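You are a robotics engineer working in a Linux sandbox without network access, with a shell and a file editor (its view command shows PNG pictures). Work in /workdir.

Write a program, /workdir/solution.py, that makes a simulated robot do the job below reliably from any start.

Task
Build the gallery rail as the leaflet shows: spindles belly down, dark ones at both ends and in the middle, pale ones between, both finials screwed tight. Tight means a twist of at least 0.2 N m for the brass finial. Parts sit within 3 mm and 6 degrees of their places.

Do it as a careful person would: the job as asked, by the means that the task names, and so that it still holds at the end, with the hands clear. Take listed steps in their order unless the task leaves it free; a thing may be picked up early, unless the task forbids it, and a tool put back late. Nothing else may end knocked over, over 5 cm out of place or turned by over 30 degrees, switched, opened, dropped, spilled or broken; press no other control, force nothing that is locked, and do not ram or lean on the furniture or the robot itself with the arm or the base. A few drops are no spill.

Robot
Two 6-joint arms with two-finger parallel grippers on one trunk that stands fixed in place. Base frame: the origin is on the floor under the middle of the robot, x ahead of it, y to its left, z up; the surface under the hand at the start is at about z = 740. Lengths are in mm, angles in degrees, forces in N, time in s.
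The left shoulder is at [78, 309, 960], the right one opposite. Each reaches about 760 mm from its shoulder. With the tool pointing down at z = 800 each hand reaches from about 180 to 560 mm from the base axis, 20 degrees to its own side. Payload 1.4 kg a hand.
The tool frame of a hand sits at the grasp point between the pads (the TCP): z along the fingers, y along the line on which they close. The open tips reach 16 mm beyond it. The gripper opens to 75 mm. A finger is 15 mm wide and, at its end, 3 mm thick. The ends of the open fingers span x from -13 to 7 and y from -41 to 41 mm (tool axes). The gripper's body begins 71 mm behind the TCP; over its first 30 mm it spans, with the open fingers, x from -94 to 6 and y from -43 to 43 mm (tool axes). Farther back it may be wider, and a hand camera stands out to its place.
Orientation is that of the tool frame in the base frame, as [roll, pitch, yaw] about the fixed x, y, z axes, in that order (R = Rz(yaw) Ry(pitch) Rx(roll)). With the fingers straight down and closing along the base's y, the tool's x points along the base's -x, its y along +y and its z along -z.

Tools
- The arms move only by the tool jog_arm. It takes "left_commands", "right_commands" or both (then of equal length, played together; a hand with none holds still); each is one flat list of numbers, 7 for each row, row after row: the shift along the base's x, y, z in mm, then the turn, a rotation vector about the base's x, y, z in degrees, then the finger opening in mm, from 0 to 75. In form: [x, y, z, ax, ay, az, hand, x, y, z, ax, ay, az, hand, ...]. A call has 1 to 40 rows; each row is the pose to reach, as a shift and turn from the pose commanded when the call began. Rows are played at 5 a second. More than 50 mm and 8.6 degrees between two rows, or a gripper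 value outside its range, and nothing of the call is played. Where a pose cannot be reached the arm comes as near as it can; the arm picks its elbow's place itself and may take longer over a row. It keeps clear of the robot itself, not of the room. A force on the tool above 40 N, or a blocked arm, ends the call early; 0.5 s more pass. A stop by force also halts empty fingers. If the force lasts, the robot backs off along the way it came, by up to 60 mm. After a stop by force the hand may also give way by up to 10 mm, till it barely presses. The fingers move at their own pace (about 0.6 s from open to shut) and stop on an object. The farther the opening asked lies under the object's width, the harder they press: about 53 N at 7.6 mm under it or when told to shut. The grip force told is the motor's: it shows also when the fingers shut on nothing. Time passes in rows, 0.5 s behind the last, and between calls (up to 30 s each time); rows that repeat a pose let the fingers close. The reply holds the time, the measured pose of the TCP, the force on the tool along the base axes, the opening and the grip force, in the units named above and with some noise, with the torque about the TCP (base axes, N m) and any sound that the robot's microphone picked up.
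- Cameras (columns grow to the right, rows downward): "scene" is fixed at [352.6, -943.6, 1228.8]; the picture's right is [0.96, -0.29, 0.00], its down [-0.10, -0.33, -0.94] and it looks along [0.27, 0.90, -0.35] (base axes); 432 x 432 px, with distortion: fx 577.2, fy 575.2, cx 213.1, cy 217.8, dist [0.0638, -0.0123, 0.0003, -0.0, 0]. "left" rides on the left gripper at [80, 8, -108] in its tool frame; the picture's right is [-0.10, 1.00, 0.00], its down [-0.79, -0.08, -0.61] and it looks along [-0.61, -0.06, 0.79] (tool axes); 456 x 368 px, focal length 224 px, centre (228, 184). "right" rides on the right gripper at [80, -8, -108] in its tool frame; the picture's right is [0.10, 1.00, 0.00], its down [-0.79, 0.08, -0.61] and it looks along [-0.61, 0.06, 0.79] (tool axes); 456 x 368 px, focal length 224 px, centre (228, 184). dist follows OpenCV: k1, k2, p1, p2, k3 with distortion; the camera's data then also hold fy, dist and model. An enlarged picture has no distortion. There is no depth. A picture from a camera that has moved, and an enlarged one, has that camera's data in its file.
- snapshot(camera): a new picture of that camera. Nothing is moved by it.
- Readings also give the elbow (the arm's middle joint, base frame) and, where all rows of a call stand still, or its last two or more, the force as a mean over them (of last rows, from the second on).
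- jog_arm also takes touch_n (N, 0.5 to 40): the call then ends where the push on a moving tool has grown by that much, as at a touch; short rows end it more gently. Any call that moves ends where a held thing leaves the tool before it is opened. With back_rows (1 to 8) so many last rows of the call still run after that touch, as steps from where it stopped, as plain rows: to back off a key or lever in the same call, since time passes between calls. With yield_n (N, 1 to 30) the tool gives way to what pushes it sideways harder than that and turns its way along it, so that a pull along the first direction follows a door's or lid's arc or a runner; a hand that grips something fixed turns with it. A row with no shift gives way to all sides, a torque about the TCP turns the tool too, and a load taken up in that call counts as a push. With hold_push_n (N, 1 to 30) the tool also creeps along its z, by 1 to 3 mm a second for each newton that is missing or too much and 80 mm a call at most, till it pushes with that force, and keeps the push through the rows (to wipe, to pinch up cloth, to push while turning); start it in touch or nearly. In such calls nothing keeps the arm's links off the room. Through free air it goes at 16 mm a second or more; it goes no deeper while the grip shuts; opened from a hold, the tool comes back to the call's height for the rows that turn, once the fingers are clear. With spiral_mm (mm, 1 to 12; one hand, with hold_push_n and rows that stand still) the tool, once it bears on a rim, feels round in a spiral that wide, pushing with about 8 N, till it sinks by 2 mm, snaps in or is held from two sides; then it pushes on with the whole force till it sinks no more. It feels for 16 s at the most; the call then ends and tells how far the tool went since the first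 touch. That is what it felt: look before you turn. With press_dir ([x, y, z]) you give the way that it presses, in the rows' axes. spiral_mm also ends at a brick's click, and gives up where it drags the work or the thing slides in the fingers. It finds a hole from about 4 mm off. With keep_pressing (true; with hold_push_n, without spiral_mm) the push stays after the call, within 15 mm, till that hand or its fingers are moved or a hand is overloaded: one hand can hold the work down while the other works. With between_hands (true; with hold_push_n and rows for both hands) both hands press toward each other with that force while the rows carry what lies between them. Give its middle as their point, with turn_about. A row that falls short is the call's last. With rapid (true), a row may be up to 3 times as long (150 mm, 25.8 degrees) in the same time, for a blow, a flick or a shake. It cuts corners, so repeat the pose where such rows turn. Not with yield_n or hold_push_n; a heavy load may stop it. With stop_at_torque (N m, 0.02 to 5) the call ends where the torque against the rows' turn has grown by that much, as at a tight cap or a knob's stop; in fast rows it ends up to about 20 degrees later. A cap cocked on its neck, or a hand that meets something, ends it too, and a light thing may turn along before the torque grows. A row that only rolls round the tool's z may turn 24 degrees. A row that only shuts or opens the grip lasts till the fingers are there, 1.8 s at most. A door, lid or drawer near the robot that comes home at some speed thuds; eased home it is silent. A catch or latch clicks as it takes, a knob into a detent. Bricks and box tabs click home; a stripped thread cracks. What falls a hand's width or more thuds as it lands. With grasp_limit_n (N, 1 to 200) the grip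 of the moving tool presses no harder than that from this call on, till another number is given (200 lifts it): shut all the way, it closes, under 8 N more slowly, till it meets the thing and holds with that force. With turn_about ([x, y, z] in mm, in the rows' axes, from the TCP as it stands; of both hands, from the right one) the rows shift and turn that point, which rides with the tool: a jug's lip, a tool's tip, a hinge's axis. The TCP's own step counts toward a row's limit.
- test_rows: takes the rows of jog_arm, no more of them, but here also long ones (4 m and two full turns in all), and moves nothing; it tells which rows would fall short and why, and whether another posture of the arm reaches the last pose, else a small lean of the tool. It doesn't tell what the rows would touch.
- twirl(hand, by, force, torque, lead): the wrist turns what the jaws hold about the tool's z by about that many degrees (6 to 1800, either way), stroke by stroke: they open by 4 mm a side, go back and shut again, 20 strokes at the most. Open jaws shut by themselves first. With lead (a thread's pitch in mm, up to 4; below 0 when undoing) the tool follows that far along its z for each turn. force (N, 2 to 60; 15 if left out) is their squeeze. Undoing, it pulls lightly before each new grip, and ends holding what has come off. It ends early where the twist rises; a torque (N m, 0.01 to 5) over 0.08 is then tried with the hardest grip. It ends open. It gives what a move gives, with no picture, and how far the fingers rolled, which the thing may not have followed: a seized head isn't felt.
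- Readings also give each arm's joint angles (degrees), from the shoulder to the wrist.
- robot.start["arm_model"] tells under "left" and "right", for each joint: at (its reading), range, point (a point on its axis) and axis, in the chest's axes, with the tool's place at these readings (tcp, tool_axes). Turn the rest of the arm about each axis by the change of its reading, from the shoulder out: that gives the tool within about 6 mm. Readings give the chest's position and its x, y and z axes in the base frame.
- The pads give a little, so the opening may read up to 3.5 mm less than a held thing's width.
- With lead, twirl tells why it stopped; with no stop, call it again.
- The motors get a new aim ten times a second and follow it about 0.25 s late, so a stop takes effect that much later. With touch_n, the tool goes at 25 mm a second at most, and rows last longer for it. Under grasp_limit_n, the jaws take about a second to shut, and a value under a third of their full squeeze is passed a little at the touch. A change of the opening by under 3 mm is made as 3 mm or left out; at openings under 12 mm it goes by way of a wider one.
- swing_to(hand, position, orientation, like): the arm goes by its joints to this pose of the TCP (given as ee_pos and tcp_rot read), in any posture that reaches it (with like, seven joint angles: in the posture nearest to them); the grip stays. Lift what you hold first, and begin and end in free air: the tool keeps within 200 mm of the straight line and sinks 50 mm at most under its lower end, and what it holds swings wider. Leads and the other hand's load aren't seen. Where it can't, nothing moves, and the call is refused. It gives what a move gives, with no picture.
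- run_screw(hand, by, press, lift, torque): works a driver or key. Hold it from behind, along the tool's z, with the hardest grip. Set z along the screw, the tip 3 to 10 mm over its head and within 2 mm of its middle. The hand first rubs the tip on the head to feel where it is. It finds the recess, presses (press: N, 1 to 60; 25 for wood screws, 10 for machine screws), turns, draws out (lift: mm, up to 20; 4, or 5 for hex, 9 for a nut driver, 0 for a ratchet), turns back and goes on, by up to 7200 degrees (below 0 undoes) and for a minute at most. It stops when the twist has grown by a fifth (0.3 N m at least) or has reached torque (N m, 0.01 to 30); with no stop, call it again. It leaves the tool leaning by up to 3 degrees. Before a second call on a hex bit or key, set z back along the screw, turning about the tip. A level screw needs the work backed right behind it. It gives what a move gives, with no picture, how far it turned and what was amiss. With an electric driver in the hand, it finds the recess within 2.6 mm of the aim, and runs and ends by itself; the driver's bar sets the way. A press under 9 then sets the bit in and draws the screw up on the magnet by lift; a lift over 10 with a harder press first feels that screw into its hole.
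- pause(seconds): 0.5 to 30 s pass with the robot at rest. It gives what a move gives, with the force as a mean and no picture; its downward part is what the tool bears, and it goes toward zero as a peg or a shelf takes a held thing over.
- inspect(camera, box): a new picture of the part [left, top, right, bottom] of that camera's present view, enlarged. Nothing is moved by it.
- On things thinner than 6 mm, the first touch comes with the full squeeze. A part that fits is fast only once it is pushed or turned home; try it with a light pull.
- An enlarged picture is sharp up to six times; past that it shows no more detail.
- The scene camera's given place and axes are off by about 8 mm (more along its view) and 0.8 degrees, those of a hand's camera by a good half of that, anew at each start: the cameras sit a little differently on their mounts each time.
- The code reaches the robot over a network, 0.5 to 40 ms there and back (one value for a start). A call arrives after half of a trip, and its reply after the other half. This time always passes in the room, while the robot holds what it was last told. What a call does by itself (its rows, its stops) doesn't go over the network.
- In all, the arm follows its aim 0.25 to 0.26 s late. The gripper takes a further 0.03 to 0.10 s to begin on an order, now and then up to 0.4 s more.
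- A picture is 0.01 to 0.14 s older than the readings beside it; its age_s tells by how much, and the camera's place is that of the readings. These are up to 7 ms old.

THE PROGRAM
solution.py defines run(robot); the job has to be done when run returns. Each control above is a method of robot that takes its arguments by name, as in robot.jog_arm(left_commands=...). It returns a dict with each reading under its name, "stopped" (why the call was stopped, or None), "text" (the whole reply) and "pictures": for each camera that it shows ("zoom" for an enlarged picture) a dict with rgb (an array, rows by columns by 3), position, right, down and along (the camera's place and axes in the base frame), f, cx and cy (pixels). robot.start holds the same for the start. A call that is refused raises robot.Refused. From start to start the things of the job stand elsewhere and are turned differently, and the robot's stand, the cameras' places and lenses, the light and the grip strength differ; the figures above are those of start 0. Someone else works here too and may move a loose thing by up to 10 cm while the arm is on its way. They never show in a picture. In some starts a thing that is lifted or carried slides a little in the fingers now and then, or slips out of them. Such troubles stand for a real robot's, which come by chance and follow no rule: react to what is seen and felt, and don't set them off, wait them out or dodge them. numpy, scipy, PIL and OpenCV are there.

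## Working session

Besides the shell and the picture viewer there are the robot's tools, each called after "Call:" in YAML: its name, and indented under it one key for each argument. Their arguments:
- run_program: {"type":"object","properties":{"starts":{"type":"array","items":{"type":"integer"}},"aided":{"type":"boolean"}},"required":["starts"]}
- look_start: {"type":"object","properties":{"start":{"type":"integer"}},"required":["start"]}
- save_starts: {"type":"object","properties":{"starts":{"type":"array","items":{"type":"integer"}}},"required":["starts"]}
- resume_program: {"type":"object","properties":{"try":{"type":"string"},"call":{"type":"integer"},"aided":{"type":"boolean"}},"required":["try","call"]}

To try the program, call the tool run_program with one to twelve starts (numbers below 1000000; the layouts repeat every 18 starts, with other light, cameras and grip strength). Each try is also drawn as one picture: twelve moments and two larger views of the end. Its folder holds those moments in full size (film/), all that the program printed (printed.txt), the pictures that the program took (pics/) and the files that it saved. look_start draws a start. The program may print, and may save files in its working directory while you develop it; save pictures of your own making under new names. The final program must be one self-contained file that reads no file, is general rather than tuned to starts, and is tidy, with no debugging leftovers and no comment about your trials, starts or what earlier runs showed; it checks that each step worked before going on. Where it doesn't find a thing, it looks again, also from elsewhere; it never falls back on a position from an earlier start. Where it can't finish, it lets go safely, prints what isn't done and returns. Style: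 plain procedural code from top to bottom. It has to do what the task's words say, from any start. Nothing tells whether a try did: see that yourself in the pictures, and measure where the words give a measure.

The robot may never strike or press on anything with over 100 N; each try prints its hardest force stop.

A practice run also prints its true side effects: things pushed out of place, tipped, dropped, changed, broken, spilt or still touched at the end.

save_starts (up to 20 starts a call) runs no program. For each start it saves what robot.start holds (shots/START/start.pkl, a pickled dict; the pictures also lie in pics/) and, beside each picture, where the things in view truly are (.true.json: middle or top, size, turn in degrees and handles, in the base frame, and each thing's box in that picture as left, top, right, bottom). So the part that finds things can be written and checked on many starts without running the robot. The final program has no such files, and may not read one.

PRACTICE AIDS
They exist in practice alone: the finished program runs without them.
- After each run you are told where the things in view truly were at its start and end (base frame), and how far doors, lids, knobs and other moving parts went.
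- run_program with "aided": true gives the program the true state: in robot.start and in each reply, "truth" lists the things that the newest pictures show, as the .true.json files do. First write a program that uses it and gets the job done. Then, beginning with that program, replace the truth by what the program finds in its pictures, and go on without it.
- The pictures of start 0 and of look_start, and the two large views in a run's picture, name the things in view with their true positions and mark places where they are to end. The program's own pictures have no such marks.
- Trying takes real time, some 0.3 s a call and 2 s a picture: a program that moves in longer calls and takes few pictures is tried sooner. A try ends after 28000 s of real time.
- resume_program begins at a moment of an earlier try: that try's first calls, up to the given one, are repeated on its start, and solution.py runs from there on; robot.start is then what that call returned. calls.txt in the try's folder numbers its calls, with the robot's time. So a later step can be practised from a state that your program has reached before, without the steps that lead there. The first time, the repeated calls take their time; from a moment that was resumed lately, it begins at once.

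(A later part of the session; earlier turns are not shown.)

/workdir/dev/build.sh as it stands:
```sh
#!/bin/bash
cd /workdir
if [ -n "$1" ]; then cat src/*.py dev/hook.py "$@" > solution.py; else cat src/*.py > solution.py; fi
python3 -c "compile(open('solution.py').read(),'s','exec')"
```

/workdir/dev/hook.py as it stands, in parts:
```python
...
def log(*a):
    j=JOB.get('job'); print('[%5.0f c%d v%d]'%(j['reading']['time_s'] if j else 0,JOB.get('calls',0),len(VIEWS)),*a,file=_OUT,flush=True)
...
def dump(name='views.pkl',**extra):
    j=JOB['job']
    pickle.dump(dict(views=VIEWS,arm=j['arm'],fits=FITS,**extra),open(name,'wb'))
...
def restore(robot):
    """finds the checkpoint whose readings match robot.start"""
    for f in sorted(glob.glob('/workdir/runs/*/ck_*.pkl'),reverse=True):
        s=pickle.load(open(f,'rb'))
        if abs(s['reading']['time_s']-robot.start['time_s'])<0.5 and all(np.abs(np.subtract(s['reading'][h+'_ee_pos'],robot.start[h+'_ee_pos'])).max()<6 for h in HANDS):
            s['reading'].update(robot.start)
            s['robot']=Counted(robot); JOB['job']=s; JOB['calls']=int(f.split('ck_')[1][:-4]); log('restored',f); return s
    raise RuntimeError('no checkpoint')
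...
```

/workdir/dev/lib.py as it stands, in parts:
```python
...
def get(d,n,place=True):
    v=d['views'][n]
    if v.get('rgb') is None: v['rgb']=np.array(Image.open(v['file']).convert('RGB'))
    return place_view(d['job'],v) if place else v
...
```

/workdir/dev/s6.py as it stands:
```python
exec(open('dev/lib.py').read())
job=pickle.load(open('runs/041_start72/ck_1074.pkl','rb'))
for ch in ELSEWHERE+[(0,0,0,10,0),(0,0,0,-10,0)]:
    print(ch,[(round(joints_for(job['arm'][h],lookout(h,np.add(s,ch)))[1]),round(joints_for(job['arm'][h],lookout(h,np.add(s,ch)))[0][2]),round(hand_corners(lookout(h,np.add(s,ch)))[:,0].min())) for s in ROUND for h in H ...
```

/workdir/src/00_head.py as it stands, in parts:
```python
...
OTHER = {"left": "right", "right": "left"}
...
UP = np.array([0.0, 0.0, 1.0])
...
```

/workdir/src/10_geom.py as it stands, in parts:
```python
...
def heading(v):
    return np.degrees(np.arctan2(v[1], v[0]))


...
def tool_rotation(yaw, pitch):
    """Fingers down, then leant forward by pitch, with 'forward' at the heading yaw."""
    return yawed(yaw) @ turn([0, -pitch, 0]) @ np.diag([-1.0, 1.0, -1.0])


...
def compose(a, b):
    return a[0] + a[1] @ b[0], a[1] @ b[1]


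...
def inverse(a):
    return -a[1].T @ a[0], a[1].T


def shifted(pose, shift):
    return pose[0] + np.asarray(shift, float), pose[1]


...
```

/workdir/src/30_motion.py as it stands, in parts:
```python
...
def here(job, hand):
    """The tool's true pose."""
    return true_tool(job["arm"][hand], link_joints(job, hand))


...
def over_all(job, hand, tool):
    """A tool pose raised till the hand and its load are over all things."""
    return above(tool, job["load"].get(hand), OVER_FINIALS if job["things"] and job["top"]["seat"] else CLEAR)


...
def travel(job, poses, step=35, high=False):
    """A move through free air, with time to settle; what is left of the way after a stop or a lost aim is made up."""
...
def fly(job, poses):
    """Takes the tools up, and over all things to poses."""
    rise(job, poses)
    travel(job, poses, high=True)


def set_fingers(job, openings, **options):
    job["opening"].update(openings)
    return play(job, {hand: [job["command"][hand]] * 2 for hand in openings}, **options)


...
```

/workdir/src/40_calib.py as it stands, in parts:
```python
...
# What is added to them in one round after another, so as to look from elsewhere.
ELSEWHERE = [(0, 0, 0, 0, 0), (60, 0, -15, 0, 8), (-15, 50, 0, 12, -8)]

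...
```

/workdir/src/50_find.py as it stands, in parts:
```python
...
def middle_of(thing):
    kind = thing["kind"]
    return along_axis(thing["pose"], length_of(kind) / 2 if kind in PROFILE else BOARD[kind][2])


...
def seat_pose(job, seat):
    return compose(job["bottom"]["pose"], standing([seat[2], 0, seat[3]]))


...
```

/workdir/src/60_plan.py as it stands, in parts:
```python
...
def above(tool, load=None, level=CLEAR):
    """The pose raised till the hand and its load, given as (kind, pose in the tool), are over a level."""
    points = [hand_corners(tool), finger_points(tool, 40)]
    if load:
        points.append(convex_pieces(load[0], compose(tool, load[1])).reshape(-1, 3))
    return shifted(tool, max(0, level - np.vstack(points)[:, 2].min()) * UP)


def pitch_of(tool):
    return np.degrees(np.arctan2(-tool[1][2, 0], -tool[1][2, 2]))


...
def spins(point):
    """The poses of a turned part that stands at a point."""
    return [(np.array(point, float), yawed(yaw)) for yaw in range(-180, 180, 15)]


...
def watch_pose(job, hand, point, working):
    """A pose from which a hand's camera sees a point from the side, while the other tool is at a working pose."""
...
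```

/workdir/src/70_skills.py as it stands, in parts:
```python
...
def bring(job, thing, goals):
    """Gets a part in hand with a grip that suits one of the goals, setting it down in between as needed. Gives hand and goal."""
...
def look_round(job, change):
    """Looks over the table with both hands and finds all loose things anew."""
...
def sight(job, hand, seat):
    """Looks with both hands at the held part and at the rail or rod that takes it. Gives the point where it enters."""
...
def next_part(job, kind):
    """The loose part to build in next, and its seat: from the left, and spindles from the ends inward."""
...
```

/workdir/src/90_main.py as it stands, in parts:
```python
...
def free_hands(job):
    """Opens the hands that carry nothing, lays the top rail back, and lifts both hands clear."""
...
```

```bash
cd /workdir && sed -i 's/(-15, 50, 0, 12, -8)/(-15, 50, -30, 12, -8)/' src/40_calib.py && python3 dev/s6.py | sed -n 3p && cat > dev/drop.py <<'EOF'
SEED=1; DROPS=10
def _truth_finials():
    out=[]
    for t in (JOB.get('truth') or []):
        if isinstance(t,dict) and 'finial' in str(t.get('name')): out.append({k:t[k] for k in t if k in('centre','tilt','yaw')})
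    return out
def run(robot):
    job=restore(robot); rng=np.random.default_rng(SEED)
    try:
        for k in range(DROPS+1):
            ok=False; t0=job['reading']['time_s']
            for attempt in range(1,5):
                try:
                    if attempt>1 or k:
                        free_hands(job); look_round(job,ELSEWHERE[(attempt-1)%3])
                    thing,seat=next_part(job,'finial'); where=(middle_of(thing).round(),round(heading(thing['pose'][1][:,2])),round(np.degrees(np.arcsin(thing['pose'][1][2,2]))))
                    log('WHERE',where)
                    hand,goal=bring(job,thing,spins(seat_pose(job,seat)[0])); ok=True
                    hover=compose(shifted(goal,25*UP),inverse(job['load'][hand][1]))
                    fly(job,{hand:above(hover,job['load'][hand]),OTHER[hand]:watch_pose(job,OTHER[hand],goal[0]+5*UP,hover)})
                    travel(job,{hand:hover},15); sight(job,hand,seat)
                    break
                except (Trouble,robot.Refused) as e: log('caught',e); ok=False
            log('RESULT',k,ok,'attempts',attempt,'time',round(job['reading']['time_s']-t0)); print('drop',k,ok,attempt)
            if not ok or k==DROPS: break
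            place=np.array([rng.uniform(330,600),seat_pose(job,seat)[0][1]+np.sign(seat[2])*rng.uniform(0,220),800]); rot=here(job,hand)[1]
            pose=over_all(job,hand,(place,tool_rotation(heading(place-job['arm'][hand]['points'][0]),min(45,pitch_of(here(job,hand))))))
            log('DROP at',pose[0]); fly(job,{hand:pose}); job.update(load={},carried=None); set_fingers(job,{hand:50})
    except Exception: log(traceback.format_exc()); print('CRASH',traceback.format_exc()[-300:])
    dump()
EOF
ls runs/041_start64/ck_*; grep CHECKPOINT runs/041_start64/out.txt | tail -5; dev/build.sh dev/drop.py
```

```text
(-15, 50, -30, 12, -8) [(22, 98, 184), (9, 96, 196), (6, 86, 196), (24, 82, 250), (25, 84, 290), (19, 81, 316), (20, 90, 331)]
runs/041_start64/ck_1053.pkl
runs/041_start64/ck_1107.pkl
runs/041_start64/ck_114.pkl
runs/041_start64/ck_1247.pkl
runs/041_start64/ck_175.pkl
runs/041_start64/ck_249.pkl
runs/041_start64/ck_325.pkl
runs/041_start64/ck_378.pkl
runs/041_start64/ck_447.pkl
runs/041_start64/ck_513.pkl
runs/041_start64/ck_568.pkl
runs/041_start64/ck_622.pkl
runs/041_start64/ck_688.pkl
runs/041_start64/ck_748.pkl
runs/041_start64/ck_815.pkl
runs/041_start64/ck_907.pkl
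runs/041_start64/ck_91.pkl
[  762 c815 v152] CHECKPOINT top 815
[  875 c907 v164] CHECKPOINT finial 907
[ 1148 c1053 v166] CHECKPOINT tight 1053
[ 1197 c1107 v176] CHECKPOINT finial 1107
[ 1478 c1247 v178] CHECKPOINT tight 1247
```

```bash
cd /workdir && ls && wc -l src/*.py && cat dev/drop.py && cat dev/build.sh && ls runs | tail -20
```

```text
dev
out
out.txt
pics
runs
shots
solution.py
src
src_bak_036
src_bak_041
start0
    89 src/00_head.py
   140 src/10_geom.py
   241 src/20_edges.py
   188 src/30_motion.py
   294 src/40_calib.py
   294 src/50_find.py
   229 src/60_plan.py
   424 src/70_skills.py
    87 src/75_top.py
   100 src/80_screw.py
    94 src/90_main.py
  2180 total
SEED=1; DROPS=10
def _truth_finials():
    out=[]
    for t in (JOB.get('truth') or []):
        if isinstance(t,dict) and 'finial' in str(t.get('name')): out.append({k:t[k] for k in t if k in('centre','tilt','yaw')})
    return out
def run(robot):
    job=restore(robot); rng=np.random.default_rng(SEED)
    try:
        for k in range(DROPS+1):
            ok=False; t0=job['reading']['time_s']
            for attempt in range(1,5):
                try:
                    if attempt>1 or k:
                        free_hands(job); look_round(job,ELSEWHERE[(attempt-1)%3])
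                    thing,seat=next_part(job,'finial'); where=(middle_of(thing).round(),round(heading(thing['pose'][1][:,2])),round(np.degrees(np.arcsin(thing['pose'][1][2,2]))))
                    log('WHERE',where)
                    hand,goal=bring(job,thing,spins(seat_pose(job,seat)[0])); ok=True
                    hover=compose(shifted(goal,25*UP),inverse(job['load'][hand][1]))
                    fly(job,{hand:above(hover,job['load'][hand]),OTHER[hand]:watch_pose(job,OTHER[hand],goal[0]+5*UP,hover)})
                    travel(job,{hand:hover},15); sight(job,hand,seat)
                    break
                except (Trouble,robot.Refused) as e: log('caught',e); ok=False
            log('RESULT',k,ok,'attempts',attempt,'time',round(job['reading']['time_s']-t0)); print('drop',k,ok,attempt)
            if not ok or k==DROPS: break
            place=np.array([rng.uniform(330,600),seat_pose(job,seat)[0][1]+np.sign(seat[2])*rng.uniform(0,220),800]); rot=here(job,hand)[1]
            pose=over_all(job,hand,(place,tool_rotation(heading(place-job['arm'][hand]['points'][0]),min(45,pitch_of(here(job,hand))))))
            log('DROP at',pose[0]); fly(job,{hand:pose}); job.update(load={},carried=None); set_fingers(job,{hand:50})
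    except Exception: log(traceback.format_exc()); print('CRASH',traceback.format_exc()[-300:])
    dump()
#!/bin/bash
cd /workdir
if [ -n "$1" ]; then cat src/*.py dev/hook.py "$@" > solution.py; else cat src/*.py > solution.py; fi
python3 -c "compile(open('solution.py').read(),'s','exec')"
036_start44
036_start48
036_start51
036_start52
037_start41
038_start52
039_start0
040_start54
040_start56
040_start57
040_start58
040_start60
040_start61
041_start63
041_start64
041_start65
041_start67
041_start68
041_start71
041_start72
```

```bash
cd /workdir && cat src/00_head.py src/10_geom.py src/20_edges.py src/30_motion.py
```

```text
"""Builds the gallery rail: posts, spindles, top rail and finials, in the leaflet's order.

The arms' readings are off by some degrees, so each arm is first calibrated on the holes of the
two rails. All parts are then found, gripped and set in by fitting their outlines to pictures
from the hand cameras. Lengths are in mm, angles in degrees; a pose is (position, rotation).
"""
import itertools

import cv2
import numpy as np
from scipy import ndimage
from scipy.spatial.transform import Rotation

# ---------------------------------------------------------------- the kit and the robot

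TABLE = 740.0
RAIL_LENGTH = 470.0
PITCH = 430.0 / 9
ROD_AT = 215.0
SOCKETS = (np.arange(8) - 3.5) * PITCH
DARK, PALE = "red", "tan"
PATTERN = [DARK, PALE, PALE, DARK, DARK, PALE, PALE, DARK]
BLOCK_SLOTS = (np.arange(4) - 1.5) * 44.0
TENON = 12.0
RAILS = ("bottom", "top")
# Length, width and height of the boards, and the places and radii of their holes.
BOARD = {"bottom": (RAIL_LENGTH, 50.0, 20.0), "top": (RAIL_LENGTH, 32.0, 14.0), "block": (180.0, 56.0, 22.0)}
HOLES = {"bottom": [(s, 4.3) for s in SOCKETS],
         "top": [(-ROD_AT, 3.5)] + [(s, 4.3) for s in SOCKETS] + [(ROD_AT, 3.5)],
         "block": []}
# Turned parts as (height, radius) from the lower end up.
PROFILE = {
    "spindle": [(0, 2.2), (2, 4), (12, 4), (12, 8), (20, 8), (23.5, 5.2), (33, 8.9), (36, 8.9), (56, 4.7), (61.3, 4.6),
                (63.5, 6.7), (64.7, 6.7), (67, 4.7), (70, 7), (82, 7), (82, 4), (92, 4), (94, 2.2)],
    "post": [(0, 12), (16, 12), (22, 9.5), (27, 12), (43, 12), (48, 9.5), (54, 12), (70, 12)],
    "finial": [(0, 8.5), (12.5, 8.5), (16.8, 12.5), (27, 12.5), (35, 2.5)],
    "rod": [(0, 2.9), (95, 2.9)]}
# A post with its rod standing out of it.
PROFILE["stem"] = PROFILE["post"] + [(70, 2.9), (95, 2.9)]
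# The slopes at which a finial's axis comes to lie: on its head's side, tipped onto its foot, or on its cone.
FINIAL_SLOPES = (0, 13, -51)

# At what height a part is gripped, and its radius there.
GRIP_AT = {"spindle": 77.0, "post": 56.0, "finial": 23.0, "rod": 62.0}
GRIP_RADIUS = {"spindle": 7.0, "post": 12.0, "finial": 13.0, "rod": 3.0, "top": 16.0}
# The bottom rail is worked on at this distance, where a hand can stand upright over its rods.
WORK_X = 435.0
RAILS_APART = 95.0
# Kind, colour and number of all things, in the order in which they are looked for.
KIT = [("bottom", "red", 1), ("top", "red", 1), ("block", "tan", 2), ("spindle", DARK, 4), ("spindle", PALE, 4),
       ("post", "red", 2), ("finial", "brass", 2)]
# Where the parts belong: kind, colour, place along the bottom rail, height over the table, and how deep they go in.
SEATS = ([("post", "red", side * ROD_AT, 20.0, 95.0) for side in (1, -1)]
         + [("spindle", colour, place, 8.0, TENON) for colour, place in zip(PATTERN, SOCKETS)]
         + [("top", "red", 0.0, 90.0, 25.0)]
         + [("finial", "brass", side * ROD_AT, 110.0, 5.0) for side in (1, -1)])
# A finial that is set on its rod is this many turns from home.
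FINIAL_TURNS = 6.0
# The twist that is aimed at, and the least that will do where the pads slide first, in N m.
TWIST, LEAST_TWIST = 0.32, 0.24
# The part of the table that is searched, in cells, and the share of an outline that proves a thing.
CELL = 3.0
PLAN = np.array(np.meshgrid(np.arange(170, 880, CELL), np.arange(-640, 640, CELL), indexing="ij"))
GOOD_FIT = 0.45

HANDS = ("left", "right")
SIDE = {"left": 1, "right": -1}
OTHER = {"left": "right", "right": "left"}
JOINTS = [0, 1, 3, 4, 5, 6]
LINK_MASS = [1.47, 0.98, 0.47, 0.4, 0.7]
# Half the backlash of the first joint and of the wrist's middle joint.
BASE_PLAY, WRIST_PLAY = 0.07, 0.12
# A finger's outline as (tool z, thickness, reach toward the tool's -x).
FINGER = [(15.5, 2.9, 4), (6, 4.6, 11), (-12, 7.6, 20), (-30, 15, 36), (-48, 23, 62), (-62, 23, 94)]
# The gripper's body, the wrist and the camera, as boxes (low corner, high corner) in the tool's frame.
HAND_BOXES = np.array([[[-94, -62, -105], [8, 62, -62]], [[-94, -50, -215], [8, 50, -105]],
                       [[0, -24, -150], [100, 24, -92]]], float)
# The robot's trunk and stand, with the room that a hand leaves them: front, half the width, and top.
TRUNK = np.array([165.0, 450, 1000])
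# Nothing on the table reaches up to the first height, save the finials on the gallery, which stay under the second.
CLEAR, OVER_FINIALS = 868.0, 900.0
UP = np.array([0.0, 0.0, 1.0])
ZERO = np.zeros(3)


class Trouble(Exception):
    """A step that went wrong."""


# ---------------------------------------------------------------- geometry and kinematics

def turn(vector):
    return cv2.Rodrigues(np.radians(np.asarray(vector, float)))[0]


def turn_vector(rotation):
    return Rotation.from_matrix(rotation).as_rotvec(degrees=True)


def unit(v):
    return v / (np.linalg.norm(v, axis=-1, keepdims=True) + 1e-12)


def yawed(angle):
    return turn([0, 0, angle])


def heading(v):
    return np.degrees(np.arctan2(v[1], v[0]))


def wrap(angle, period=360):
    return (angle + period / 2) % period - period / 2


def tool_rotation(yaw, pitch):
    """Fingers down, then leant forward by pitch, with 'forward' at the heading yaw."""
    return yawed(yaw) @ turn([0, -pitch, 0]) @ np.diag([-1.0, 1.0, -1.0])


def shortest_turn(a, b):
    """The rotation that takes the direction a to the direction b."""
    axis = np.cross(a, b)
    return turn(unit(axis) * np.degrees(np.arctan2(np.linalg.norm(axis), a @ b)))


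def compose(a, b):
    return a[0] + a[1] @ b[0], a[1] @ b[1]


def placed(pose, points):
    return pose[0] + points @ pose[1].T


def inverse(a):
    return -a[1].T @ a[0], a[1].T


def shifted(pose, shift):
    return pose[0] + np.asarray(shift, float), pose[1]


def read_arm(start, hand):
    """The arm's model, its camera's mount and its still unknown errors."""
    model, picture = start["arm_model"][hand], start["pictures"][hand]
    chest = np.array(start["chest position"], float)
    tool = np.array(model["tcp"]) + chest, Rotation.from_matrix(np.array(model["tool_axes"]).T).as_matrix()
    return {"at": np.array(model["at"])[JOINTS], "range": np.array(model["range"])[JOINTS], "tool": tool,
            "points": np.array(model["point"])[JOINTS] + chest, "axes": unit(np.array(model["axis"])[JOINTS]),
            "mount": compose(inverse(tool), picture_pose(picture)), "errors": ERROR_MEAN.copy(), "grey": np.zeros(2),
            "f": picture["f"], "centre": np.array([picture["cx"], picture["cy"]]), "size": np.array(np.shape(picture["rgb"])[1::-1])}


def picture_pose(picture):
    axes = np.array([picture["right"], picture["down"], picture["along"]], float).T
    return np.array(picture["position"], float), Rotation.from_matrix(axes).as_matrix()


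def forward(arm, q):
    """The tool's pose and each joint's point and axis at the joint angles q."""
    shift, rotation, points, axes = ZERO, np.eye(3), [], []
    for point, axis, angle in zip(arm["points"], arm["axes"], q - arm["at"]):
        points.append(shift + rotation @ point)
        axes.append(rotation @ axis)
        step = turn(axis * angle)
        shift, rotation = shift + rotation @ (point - step @ point), rotation @ step
    return compose((shift, rotation), arm["tool"]), np.array(points), np.array(axes)


def solve_joints(arm, pose, near=None):
    """The joint angles for a pose, sought near some angles first, and how far they fall short of it."""
    q = np.array(arm["at"] if near is None else near, float)
    for _ in range(40):
        (p, rotation), points, axes = forward(arm, q)
        miss = np.r_[pose[0] - p, 3 * turn_vector(pose[1] @ rotation.T)]
        jacobian = np.vstack([np.radians(np.cross(axes, p - points)).T, 3 * axes.T])
        step = np.linalg.solve(jacobian.T @ jacobian + 0.02 * np.eye(6), jacobian.T @ miss)
        new = np.clip(q + step * min(1, 25 / (np.abs(step).max() + 1e-9)), *arm["range"].T)
        if np.abs(new - q).max() < 0.002:
            break
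        q = new
    found = q, np.linalg.norm(miss)
    if near is None or found[1] < 5:
        return found
    # The wrist may have to roll the long way round.
    return min(found, solve_joints(arm, pose), key=lambda option: option[1])


# An arm's errors: 6 joint offsets, 4 sags per N m, the base's shift and tilt, the camera's shift and turn.
ERROR_MEAN = np.r_[np.zeros(6), 0.06, 0.05, 0.35, 0.5, np.zeros(11)]
ERROR_SPREAD = np.r_[1, 1.2, 1.2, 3.5, 3, 3, 0.04, 0.06, 0.15, 0.4, 15, 6, 4, 0.3, 0.3, 4, 4, 4, 0.5, 0.5, 0.5]


def gravity_torques(arm, q):
    (_, rotation), points, axes = forward(arm, q)
    centres = np.array([(points[1] + points[2]) / 2, (points[2] + points[3]) / 2, points[3], points[4],
                        points[5] + 50 * rotation[:, 2]])
    weights = np.outer(LINK_MASS, -0.00981 * UP)
    return np.array([np.cross(centres[i - 1:] - points[i], weights[i - 1:]).sum(0) @ axes[i] for i in range(1, 5)])


def joint_errors(arm, q):
    torques = gravity_torques(arm, q)
    return arm["errors"][:6] + np.r_[0, arm["errors"][6:10] * torques, 0] + np.eye(6)[4] * WRIST_PLAY * np.tanh(torques[3] / 0.03)


def base_error(arm):
    tilt = turn(np.r_[arm["errors"][13:15], 0])
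    return arm["errors"][10:13] + arm["points"][0] - tilt @ arm["points"][0], tilt


def true_tool(arm, q):
    """Where the tool truly is when its motors read q."""
    return compose(base_error(arm), forward(arm, q + joint_errors(arm, q))[0])


def true_mount(arm):
    return compose(arm["mount"], (arm["errors"][15:18], turn(arm["errors"][18:21])))


def joints_for(arm, pose, q=None):
    """The motor angles that bring the tool truly to a pose, and their room to the joints' ends."""
    free = dict(arm, range=arm["range"] + [-8, 8])
    q, miss = solve_joints(free, compose(inverse(base_error(arm)), pose), q)
    q = q - joint_errors(arm, q - joint_errors(arm, q))
    low, high = arm["range"].T + [[0, 0, 22, 0, 0, 0], [0, 0, 0, 0, 0, 0]]
    return q, min((q - low).min(), (high - q).min()) if miss < 0.3 else -10 - miss


# ---------------------------------------------------------------- outlines and edge fitting

def project(view, points):
    """Pixel places of points, and their depths."""
    local = (points - view["camera"][0]) @ view["camera"][1]
    depth = np.maximum(local[..., 2:], 1.0)
    return local[..., :2] / depth * view["f"] + view["centre"], depth[..., 0]


def on_plane(view, pixels, height):
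    """Where the rays through these pixels meet a level plane."""
    rays = np.c_[(pixels - view["centre"]) / view["f"], np.ones(len(pixels))] @ view["camera"][1].T
    return view["camera"][0] + rays * ((height - view["camera"][0][2]) / np.minimum(rays[:, 2], -1e-3))[:, None]


def sample(image, pixels):
    """Bilinear values of an image at pixel places; zero outside it."""
    flat = pixels.reshape(-1, 2).astype(np.float32)
    grid = np.pad(flat, ((0, -len(flat) % 256 or 256), (0, 0))).reshape(-1, 256, 2)
    values = cv2.remap(image, grid, None, cv2.INTER_LINEAR)
    return values.reshape(-1, *image.shape[2:])[:len(flat)].reshape(*pixels.shape[:-1], *image.shape[2:])


def finger_corners(gap, side):
    return np.array([[x, side * (gap / 2 + y), z] for z, thick, reach in FINGER
                     for x, y in ((6, 0), (6, thick), (-reach, 0), (-reach, 0.6 * thick))])


def free_mask(view):
    """1 where the picture isn't covered by the gripper itself, or by the other one if that is beside it."""
    if "free" not in view:
        mask = np.ones(view["rgb"].shape[:2], np.uint8)
        for tool, opening in [(view["tool"], view["gap"])] + view.get("beside", []):
            pieces = [np.array(list(itertools.product((-94, 9), (-64, 64), (-130, -61))), float)]
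            for side in (-1, 1):
                corners = finger_corners(opening, side)
                pieces += [corners[i:i + 8] for i in range(0, len(corners) - 4, 4)]
            for piece in pieces:
                pixels = project(view, tool[0] + piece @ tool[1].T)[0]
                cv2.fillConvexPoly(mask, cv2.convexHull(np.clip(pixels, -9000, 9000).round().astype(np.int32)), 0)
        grow = 2 * int(1 + view["f"] / 250) + 1
        view["free"] = cv2.erode(mask, np.ones((grow, grow), np.uint8), borderValue=0).astype(np.float32)
    return view["free"]


def edge_tensor(view, blur):
    """Products of the colour gradients (xx, xy, yy), weighing hue more than shade."""
    if ("edges", blur) not in view:
        sharp, soft = (cv2.GaussianBlur(view["rgb"].astype(np.float32), (0, 0), size) for size in (blur, blur + 3))
        mix = np.array([[1.6, 2, 1 / 3], [0, -2, 1 / 3], [-1.6, 0, 1 / 3]], np.float32)
        dx, dy = ((cv2.Scharr(sharp, -1, *way, scale=(blur + 0.5) / 32) / (soft + 20)) @ mix for way in ((1, 0), (0, 1)))
        view["edges", blur] = np.dstack([(dx * dx).sum(2), (dx * dy).sum(2), (dy * dy).sum(2)])
    return view["edges", blur]


def edge_response(view, blur, pixels, normals):
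    """The strength of the edge across each normal, and how much (0 to 1) it looks like an outline."""
    xx, xy, yy = np.moveaxis(sample(edge_tensor(view, blur), pixels), -1, 0)
    nx, ny = normals[..., 0], normals[..., 1]
    across = np.maximum(xx * nx * nx + 2 * xy * nx * ny + yy * ny * ny, 0)
    return np.sqrt(across), across / (across + 5 * np.maximum(xx + yy - across, 0) + 0.03 ** 2)


def turned_outline(kind, eye):
    """Points and tangents of a turned part's outline, seen from eye; all in the part's own frame."""
    profile = np.array(PROFILE[kind], float)
    closed = np.vstack([[profile[0, 0], 0], profile, [profile[-1, 0], 0]])
    away, toward = np.hypot(eye[0], eye[1]) + 1e-6, np.arctan2(eye[1], eye[0])
    dh, dr = np.diff(closed, axis=0).T
    grazing = (closed[:-1, 1] * dh + dr * (eye[2] - closed[:-1, 0])) / (away * np.maximum(dh, 1e-6))
    angles = np.arccos(np.clip(grazing, -1, 1))
    rows = []
    for i, (h, r) in enumerate(closed[:-1]):
        if abs(grazing[i]) < 1:
            count = max(1, int(np.hypot(dh[i], dr[i]) / 1.2))
            rows += [(h + t * dh[i], r + t * dr[i], angles[i], dh[i], dr[i], 0) for t in (np.arange(count) + 0.5) / count]
        if i and dh[i - 1] * dr[i] < dh[i] * dr[i - 1]:
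            count = int(abs(angles[i] - angles[i - 1]) * r / 0.8 + 0.5)
            rows += [(h, r, angles[i - 1] + (k + 0.5) / count * (angles[i] - angles[i - 1]), 0, 0, 1) for k in range(count)]
    h, r, angle, up, out, around = np.tile(np.array(rows), (2, 1)).T
    angle = toward + angle * np.repeat([1, -1], len(rows))
    cos, sin = np.cos(angle), np.sin(angle)
    points = np.c_[r * cos, r * sin, h]
    tangents = unit(np.c_[out * cos - around * sin, out * sin + around * cos, up])
    seen = ~hidden_by_turned(kind, points, eye, -0.12)
    return points[seen], tangents[seen]


def hidden_by_turned(kind, points, eye, grow):
    """Whether a turned part, grown by some mm, lies between points and the eye (in the part's frame)."""
    heights, radii = np.array(PROFILE[kind], float).T
    rays = unit(eye - points)
    nearest = np.clip(-(points[:, :2] * rays[:, :2]).sum(1) / ((rays[:, :2] ** 2).sum(1) + 1e-9), 0, 300)
< truncated lines 323-349 >
...       tangents.append(np.c_[-np.sin(angle), np.cos(angle), np.zeros(20)])
    return np.vstack(points), np.vstack(tangents)


def fingertip_outline(side):
    """Points and tangents along the end of a fully open finger, in the tool's frame."""
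    corners = np.array([[5, 44.1, -6], [5, 40.3, 15.5], [5, 38.0, 15.5], [5, 36.6, 10]]) * [1, side, 1]
    lines = [(a, b, (np.arange(n) + 1) / (n + 1)) for a, b, n in zip(corners, corners[1:], (24, 7, 6))]
    return (np.vstack([a + np.outer(t, b - a) for a, b, t in lines]),
            np.vstack([np.tile(unit(b - a), (len(t), 1)) for a, b, t in lines]))


def hidden_by(kind, pose, points, eye):
    """Whether a part at a pose lies between points and the eye."""
    points, eye = (points - pose[0]) @ pose[1], (eye - pose[0]) @ pose[1]
    if kind in PROFILE:
        return hidden_by_turned(kind, points, eye, 1.0)
    length, width, height = BOARD[kind]
    ends = [(np.array(corner) - points) / (eye - points + 1e-9)
            for corner in ([-length / 2 - 1, -width / 2 - 1, 0], [length / 2 + 1, width / 2 + 1, height])]
    enter, leave = np.minimum(*ends).max(1), np.maximum(*ends).min(1)
    return (enter < leave) & (leave > 0.01) & (enter < 1)


def visible_outline(view, kind, pose, others):
    """The outline's points that the view shows, and the outline's normals there in the picture."""
    eye = view["camera"][0]
    if kind in (-1, 1):
        points, tangents = fingertip_outline(kind)
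    elif kind in PROFILE:
        points, tangents = turned_outline(kind, (eye - pose[0]) @ pose[1])
    else:
        points, tangents = board_outline(kind, (eye - pose[0]) @ pose[1], pose[0][2] > TABLE + 30)
    points, tangents = pose[0] + points @ pose[1].T, tangents @ pose[1].T
    pixels, depth = project(view, points)
    seen = (depth > 20) & ((sample(free_mask(view), pixels) > 0.9) | (kind in (-1, 1)))
    for other, other_pose in others:
        if seen.any():
            seen[seen] = ~hidden_by(other, other_pose, points[seen], eye)
    along = unit(project(view, points + 0.1 * tangents)[0] - pixels)
    return points[seen], np.c_[along[:, 1], -along[:, 0]][seen]


def slide(direction, spread, search=0):
    """A freedom of a fitted part: a shift, with its expected size and the range that is searched."""
    return {"shift": np.asarray(direction, float), "axis": ZERO, "about": ZERO, "spread": spread, "search": search}


def swivel(axis, about, spread, search=0):
    """A freedom of a fitted part: a turn about a point."""
    return {"shift": ZERO, "axis": np.asarray(axis, float), "about": about, "spread": spread, "search": search}


def displaced(pose, freedoms, amounts):
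    for freedom, amount in zip(freedoms[::-1], amounts[::-1]):
        rotation = turn(freedom["axis"] * amount)
        pose = compose((freedom["shift"] * amount + freedom["about"] - rotation @ freedom["about"], rotation), pose)
    return pose


def motions(points, freedoms, amounts):
    """How each point moves for one unit of each freedom."""
    shift = sum(f["shift"] * a for f, a in zip(freedoms, amounts))
    return np.array([f["shift"] + np.radians(np.cross(f["axis"], points - f["about"] - shift)) for f in freedoms])


def search_outline(views, kind, pose, freedoms, others):
    """The amounts of the freedoms, out of a grid, at which the outline lies best on edges."""
    none = np.zeros(len(freedoms))
    parts = [(view, *visible_outline(view, kind, pose, others)) for view in views]
    parts = [(view, points[::1 + len(points) // 150], normals[::1 + len(points) // 150])
             for view, points, normals in parts if len(points) > 3]
    if not parts:
        return none
    rates = np.max([np.linalg.norm(project(view, points + motions(points, freedoms, none))[0]
                                   - project(view, points)[0], axis=2).mean(1) for view, points, _ in parts], axis=0)
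    ranges = np.array([f["search"] for f in freedoms], float)
    step = 2.5
    while np.prod(2 * np.ceil(ranges * rates / step) + 1) > 6000:
        step *= 1.2
    grid = np.array(list(itertools.product(*[np.linspace(-r, r, 2 * int(np.ceil(r * rate / step)) + 1)
                                             for r, rate in zip(ranges, rates)])))
    score = 0
    for view, points, normals in parts:
        pixels = project(view, points + np.tensordot(grid, motions(points, freedoms, none), 1))[0]
        score = score + edge_response(view, max(1.5, round(step / 2)), pixels, normals)[1].sum(1)
    return grid[np.argmax(score * (1 - 0.04 * ((grid / (ranges + 1e-9)) ** 2).sum(1)))]


def edge_offsets(view, pixels, normals, reach):
    """For each outline point the way to the best edge along its normal, and that edge's quality."""
    offsets = np.arange(-reach, reach + 0.1, 0.5)
    strength, quality = edge_response(view, 1.0, pixels[:, None] + offsets[:, None] * normals[:, None], normals[:, None])
    peak = (strength[:, 1:-1] >= strength[:, :-2]) & (strength[:, 1:-1] > strength[:, 2:])
    merit = peak * (quality * np.sqrt(strength) * np.exp(-0.5 * (offsets / (0.7 * reach)) ** 2))[:, 1:-1]
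    rows, best = np.arange(len(pixels)), merit.argmax(1) + 1
    low, mid, high = (strength[rows, np.clip(best + k, 0, len(offsets) - 1)] for k in (-2, 0, 2))
    between = np.clip(0.5 * (low - high) / np.minimum(low - 2 * mid + high, -1e-9), -0.5, 0.5)
    return offsets[best] + between, quality[rows, best] * (merit.max(1) > 0)


def fit_outline(views, kind, pose, freedoms, others=()):
    """Fits a part to the views' edges. Gives its pose, the share of its outline found, and the points found."""
    amounts = search_outline(views, kind, pose, freedoms, others)
    prior = np.diag([f["spread"] ** -2.0 for f in freedoms])
    found = total = 0
    for reach in (7, 5, 4, 3, 3, 2.5, 2.5):
        normal, right, found, total = prior.copy(), -prior @ amounts, 0, 0
        for view in views:
            points, normals = visible_outline(view, kind, displaced(pose, freedoms, amounts), others)
            if len(points):
                pixels = project(view, points)[0]
                offsets, quality = edge_offsets(view, pixels, normals, reach)
                rates = ((project(view, points + 0.01 * motions(points, freedoms, amounts))[0] - pixels) * normals).sum(2) * 100
                weights = quality / (1 + (offsets / (0.3 * reach)) ** 2) ** 2
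                normal += (rates * weights) @ rates.T
                right += (rates * weights) @ offsets
                found, total = found + ((quality > 0.4) & (np.abs(offsets) < 1.5)).sum(), total + len(points)
        amounts = amounts + np.linalg.solve(normal, right)
    return displaced(pose, freedoms, amounts), found / max(total, 1), found


# ---------------------------------------------------------------- moving and looking

def note(job, reply):
    """Keeps a reply's readings, and follows how far each arm lags in the backlash of its first joint."""
    before = {hand: read_joints(job, hand)[0] for hand in HANDS}
    job["reading"].update(reply)
    for hand in HANDS:
        job["lag"][hand] = np.clip(job["lag"][hand] + before[hand] - read_joints(job, hand)[0], -BASE_PLAY, BASE_PLAY)
    return reply


def read_pose(job, hand):
    return (np.array(job["reading"][hand + "_ee_pos"], float),
            Rotation.from_euler("xyz", job["reading"][hand + "_tcp_rot"], degrees=True).as_matrix())


def read_joints(job, hand, pose=None):
    rough = np.array(job["reading"][hand + "_joint angles"], float)[JOINTS]
    return solve_joints(job["arm"][hand], pose or read_pose(job, hand), rough)[0]


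def link_joints(job, hand, pose=None):
    return read_joints(job, hand, pose) + np.eye(6)[0] * job["lag"][hand]


def here(job, hand):
    """The tool's true pose."""
    return true_tool(job["arm"][hand], link_joints(job, hand))


def gap(job, hand):
    return job["reading"][hand + "_finger_gap"]


def play(job, paths, **options):
    """Plays equally long lists of motor poses, one for each moving hand. Tells why it was stopped."""
    for first in range(0, len(next(iter(paths.values()))), 40):
        rows = {}
        for hand, path in paths.items():
            p, rotation = job["command"][hand]
            rows[hand + "_commands"] = [float(x) for pose in path[first:first + 40] for x in
                                        (*(pose[0] - p), *turn_vector(pose[1] @ rotation.T), job["opening"][hand])]
        reply = note(job, job["robot"].jog_arm(**rows, **options))
        stopped = reply["stopped"] or ("out of reach" if "out of reach" in reply["text"] else None)
        for hand, path in paths.items():
            job["command"][hand] = read_pose(job, hand) if stopped else path[first:first + 40][-1]
        if stopped:
            return stopped
    return None


def motor_pose(job, hand, pose):
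    arm = job["arm"][hand]
    return forward(arm, joints_for(arm, pose, read_joints(job, hand))[0])[0]


def line(job, starts, ends, step):
    """Straight paths for the hands between motor poses; the tools turn as their joints would take them."""
    joints = {hand: [solve_joints(job["arm"][hand], pose, read_joints(job, hand))[0] for pose in (starts[hand], ends[hand])]
              for hand in ends}
    count = int(np.ceil(max(max(np.linalg.norm(ends[hand][0] - starts[hand][0]) / step for hand in ends), 1)))
    while True:
        paths = {}
        for hand, (a, b) in joints.items():
            whole = turn_vector(ends[hand][1] @ starts[hand][1].T)
            wide = np.linalg.norm(whole) > 60 or abs(b[5] - a[5]) > 90
            paths[hand] = [(starts[hand][0] + t * (ends[hand][0] - starts[hand][0]),
                            forward(job["arm"][hand], a + t * (b - a))[0][1] if wide else turn(whole * t) @ starts[hand][1])
                           for t in np.arange(1, count + 1) / count]
        turns = [np.linalg.norm(turn_vector(b[1] @ a[1].T))
                 for hand, path in paths.items() for a, b in zip([starts[hand]] + path, path)]
        if max(turns) < min(8, 2 + step / 4) or count > 150:
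            return paths
        count += 1 + count // 8


def over_all(job, hand, tool):
    """A tool pose raised till the hand and its load are over all things."""
    return above(tool, job["load"].get(hand), OVER_FINIALS if job["things"] and job["top"]["seat"] else CLEAR)


def raised(job, hand, path):
    """A path of motor poses with those raised at which the hand or its load would hang too low."""
    arm, q, rows = job["arm"][hand], read_joints(job, hand), []
    for pose in path:
        q = solve_joints(arm, pose, q)[0]
        tool = true_tool(arm, q)
        rows.append(shifted(pose, over_all(job, hand, tool)[0] - tool[0]))
    return rows


def move(job, poses, step=35, hold=0, high=False, **options):
    """Takes the tools in straight lines to true poses, by some mm a row. Tells why it was stopped."""
    paths = line(job, job["command"], {hand: motor_pose(job, hand, pose) for hand, pose in poses.items()}, step)
    if high:
        paths = {hand: raised(job, hand, path) + path[-1:] for hand, path in paths.items()}
    return play(job, {hand: path + path[-1:] * hold for hand, path in paths.items()}, **options)


def travel(job, poses, step=35, high=False):
    """A move through free air, with time to settle; what is left of the way after a stop or a lost aim is made up."""
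    for _ in range(3):
        stopped = move(job, poses, step, 1 + int(step / 8), high)
        check_loads(job)
        if stopped and "force" in stopped:
            raise Trouble("the arm met something on its way")
        astray = [hand for hand in poses if np.linalg.norm(read_pose(job, hand)[0] - job["command"][hand][0]) > 16
                  or np.linalg.norm(turn_vector(read_pose(job, hand)[1] @ job["command"][hand][1].T)) > 3.5]
        if not stopped and not astray:
            return
        for hand in astray:
            job["command"][hand] = read_pose(job, hand)


def check_loads(job):
    for hand, (kind, _) in list(job["load"].items()):
        if gap(job, hand) < GRIP_RADIUS[kind] / 2:
            del job["load"][hand]
            job["carried"] = job["carried"] if job["load"] else None
            raise Trouble(f"a {kind} slipped out of the {hand} hand")


def rise(job, hands):
    """Takes the tools straight up till they are over all things."""
    tops = {hand: over_all(job, hand, here(job, hand)) for hand in hands}
    if any(top[0][2] > here(job, hand)[0][2] + 6 for hand, top in tops.items()):
        travel(job, tops, 20)


def fly(job, poses):
    """Takes the tools up, and over all things to poses."""
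    rise(job, poses)
    travel(job, poses, high=True)


def set_fingers(job, openings, **options):
    job["opening"].update(openings)
    return play(job, {hand: [job["command"][hand]] * 2 for hand in openings}, **options)


def park_pose(hand):
    return np.array([270.0, SIDE[hand] * 440, 1000]), tool_rotation(SIDE[hand] * 15, 0)


def park(job, hands):
    away = [hand for hand in hands if np.linalg.norm(here(job, hand)[0] - park_pose(hand)[0]) > 25]
    if away:
        fly(job, {hand: park_pose(hand) for hand in away})


def place_view(job, view):
    """Sets a view's true camera and tool poses and its colour cast, as they are known now."""
    arm = job["arm"][view["hand"]]
    view["grey"] = arm["grey"]
    view["tool"] = true_tool(arm, view["q"])
    view["camera"] = compose(view["tool"], true_mount(arm))
    return view


def look(job, hand, box=None):
    """A view from a hand's camera, of the whole picture or of a box in it."""
    if box is None:
        picture = job["robot"].snapshot(camera=hand)["pictures"][hand]
    else:
        picture = job["robot"].inspect(camera=hand, box=[int(round(x)) for x in box])["pictures"]["zoom"]
    tool = compose(picture_pose(picture), inverse(job["arm"][hand]["mount"]))
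    return place_view(job, {"hand": hand, "rgb": np.asarray(picture["rgb"]), "f": picture["f"], "gap": gap(job, hand),
                            "centre": np.array([picture["cx"], picture["cy"]]) - 0.5, "q": link_joints(job, hand, tool)})


def look_at(job, hand, points, margin):
    """An enlarged view that holds the points with some mm round them."""
    arm = job["arm"][hand]
    size = arm["size"]
    pixels, depth = project(dict(arm, camera=compose(here(job, hand), true_mount(arm))), np.atleast_2d(points))
    room = (margin * arm["f"] / np.maximum(depth, 40))[:, None]
    low, high = np.clip((pixels - room).min(0), 0, size), np.clip((pixels + room).max(0), 0, size)
    span = size * np.clip(((high - low) / size).max(), 1 / 6, 1)
    low = np.clip((low + high - span) / 2, 0, size - span)
    return look(job, hand, [*low, *(low + span)])


def look_wide(job, hand):
    """The two quarters of the picture that the gripper leaves free, each enlarged."""
    width, height = job["arm"][hand]["size"]
    return [look(job, hand, [left, 0, left + width / 2, height / 2]) for left in (0, width / 2)]
```

Call:
resume_program:
  try: "041_start64"
  call: 1053

```text
start 64: the program ran to its end; ended at 2136 s after 666 calls; force stops 0; side effects: gallery finial1 was dropped, not set down; picture: runs/042_start64/film.png
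truly, at the start (base frame, mm): bottom rail middle [572.0, 119.0, 798.0], turned -95.0 degrees; top rail middle [417.0, 97.0, 747.0], turned -95.0 degrees; end post middle [658.0, 475.0, 775.0], turned -123.0 degrees; end post middle [602.0, -350.0, 775.0], turned -3.0 degrees; dark spindle middle [369.0, 414.0, 797.0], turned -87.0 degrees; pale spindle middle [413.0, 417.0, 797.0], turned -87.0 degrees; pale spindle middle [441.0, -211.0, 797.0], turned -82.0 degrees; dark spindle middle [398.0, -217.0, 797.0], turned -82.0 degrees; dark spindle middle [457.0, 419.0, 797.0], turned -87.0 degrees; pale spindle middle [354.0, -223.0, 797.0], turned -82.0 degrees; pale spindle middle [501.0, 422.0, 797.0], turned -87.0 degrees; dark spindle middle [485.0, -204.0, 797.0], turned -82.0 degrees; brass finial middle [492.0, 485.0, 753.0], turned 19.0 degrees; brass finial middle [450.0, -323.0, 757.0], turned -99.0 degrees; spindle block middle [420.0, -214.0, 751.0], turned -82.0 degrees; spindle block middle [435.0, 418.0, 751.0], turned -87.0 degrees
truly, at the end (base frame, mm): bottom rail middle [446.0, 98.0, 798.0], turned -89.0 degrees; top rail middle [446.0, 98.0, 837.0], turned -89.0 degrees; end post middle [445.0, 313.0, 795.0], turned -111.0 degrees; end post middle [448.0, -116.0, 795.0], turned 27.0 degrees; dark spindle middle [444.0, 265.0, 795.0], turned -102.0 degrees; pale spindle middle [445.0, 217.0, 795.0], turned -117.0 degrees; pale spindle middle [447.0, 26.0, 795.0], turned -53.0 degrees; dark spindle middle [448.0, -69.0, 795.0], turned -68.0 degrees; dark spindle middle [446.0, 122.0, 795.0], turned -133.0 degrees; pale spindle middle [447.0, -21.0, 795.0], turned -67.0 degrees; pale spindle middle [445.0, 170.0, 795.0], turned -118.0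 degrees; dark spindle middle [446.0, 74.0, 795.0], turned -53.0 degrees; brass finial middle [444.0, 313.0, 861.0], turned 69.0 degrees; brass finial middle [495.0, -121.0, 757.0], turned -50.0 degrees; spindle block middle [419.0, -216.0, 751.0], turned -83.0 degrees; spindle block middle [433.0, 418.0, 751.0], turned -87.0 degrees
drop 0 True 1
drop 1 True 1
drop 2 True 1
drop 3 True 1
drop 4 True 1
drop 5 False 4
```

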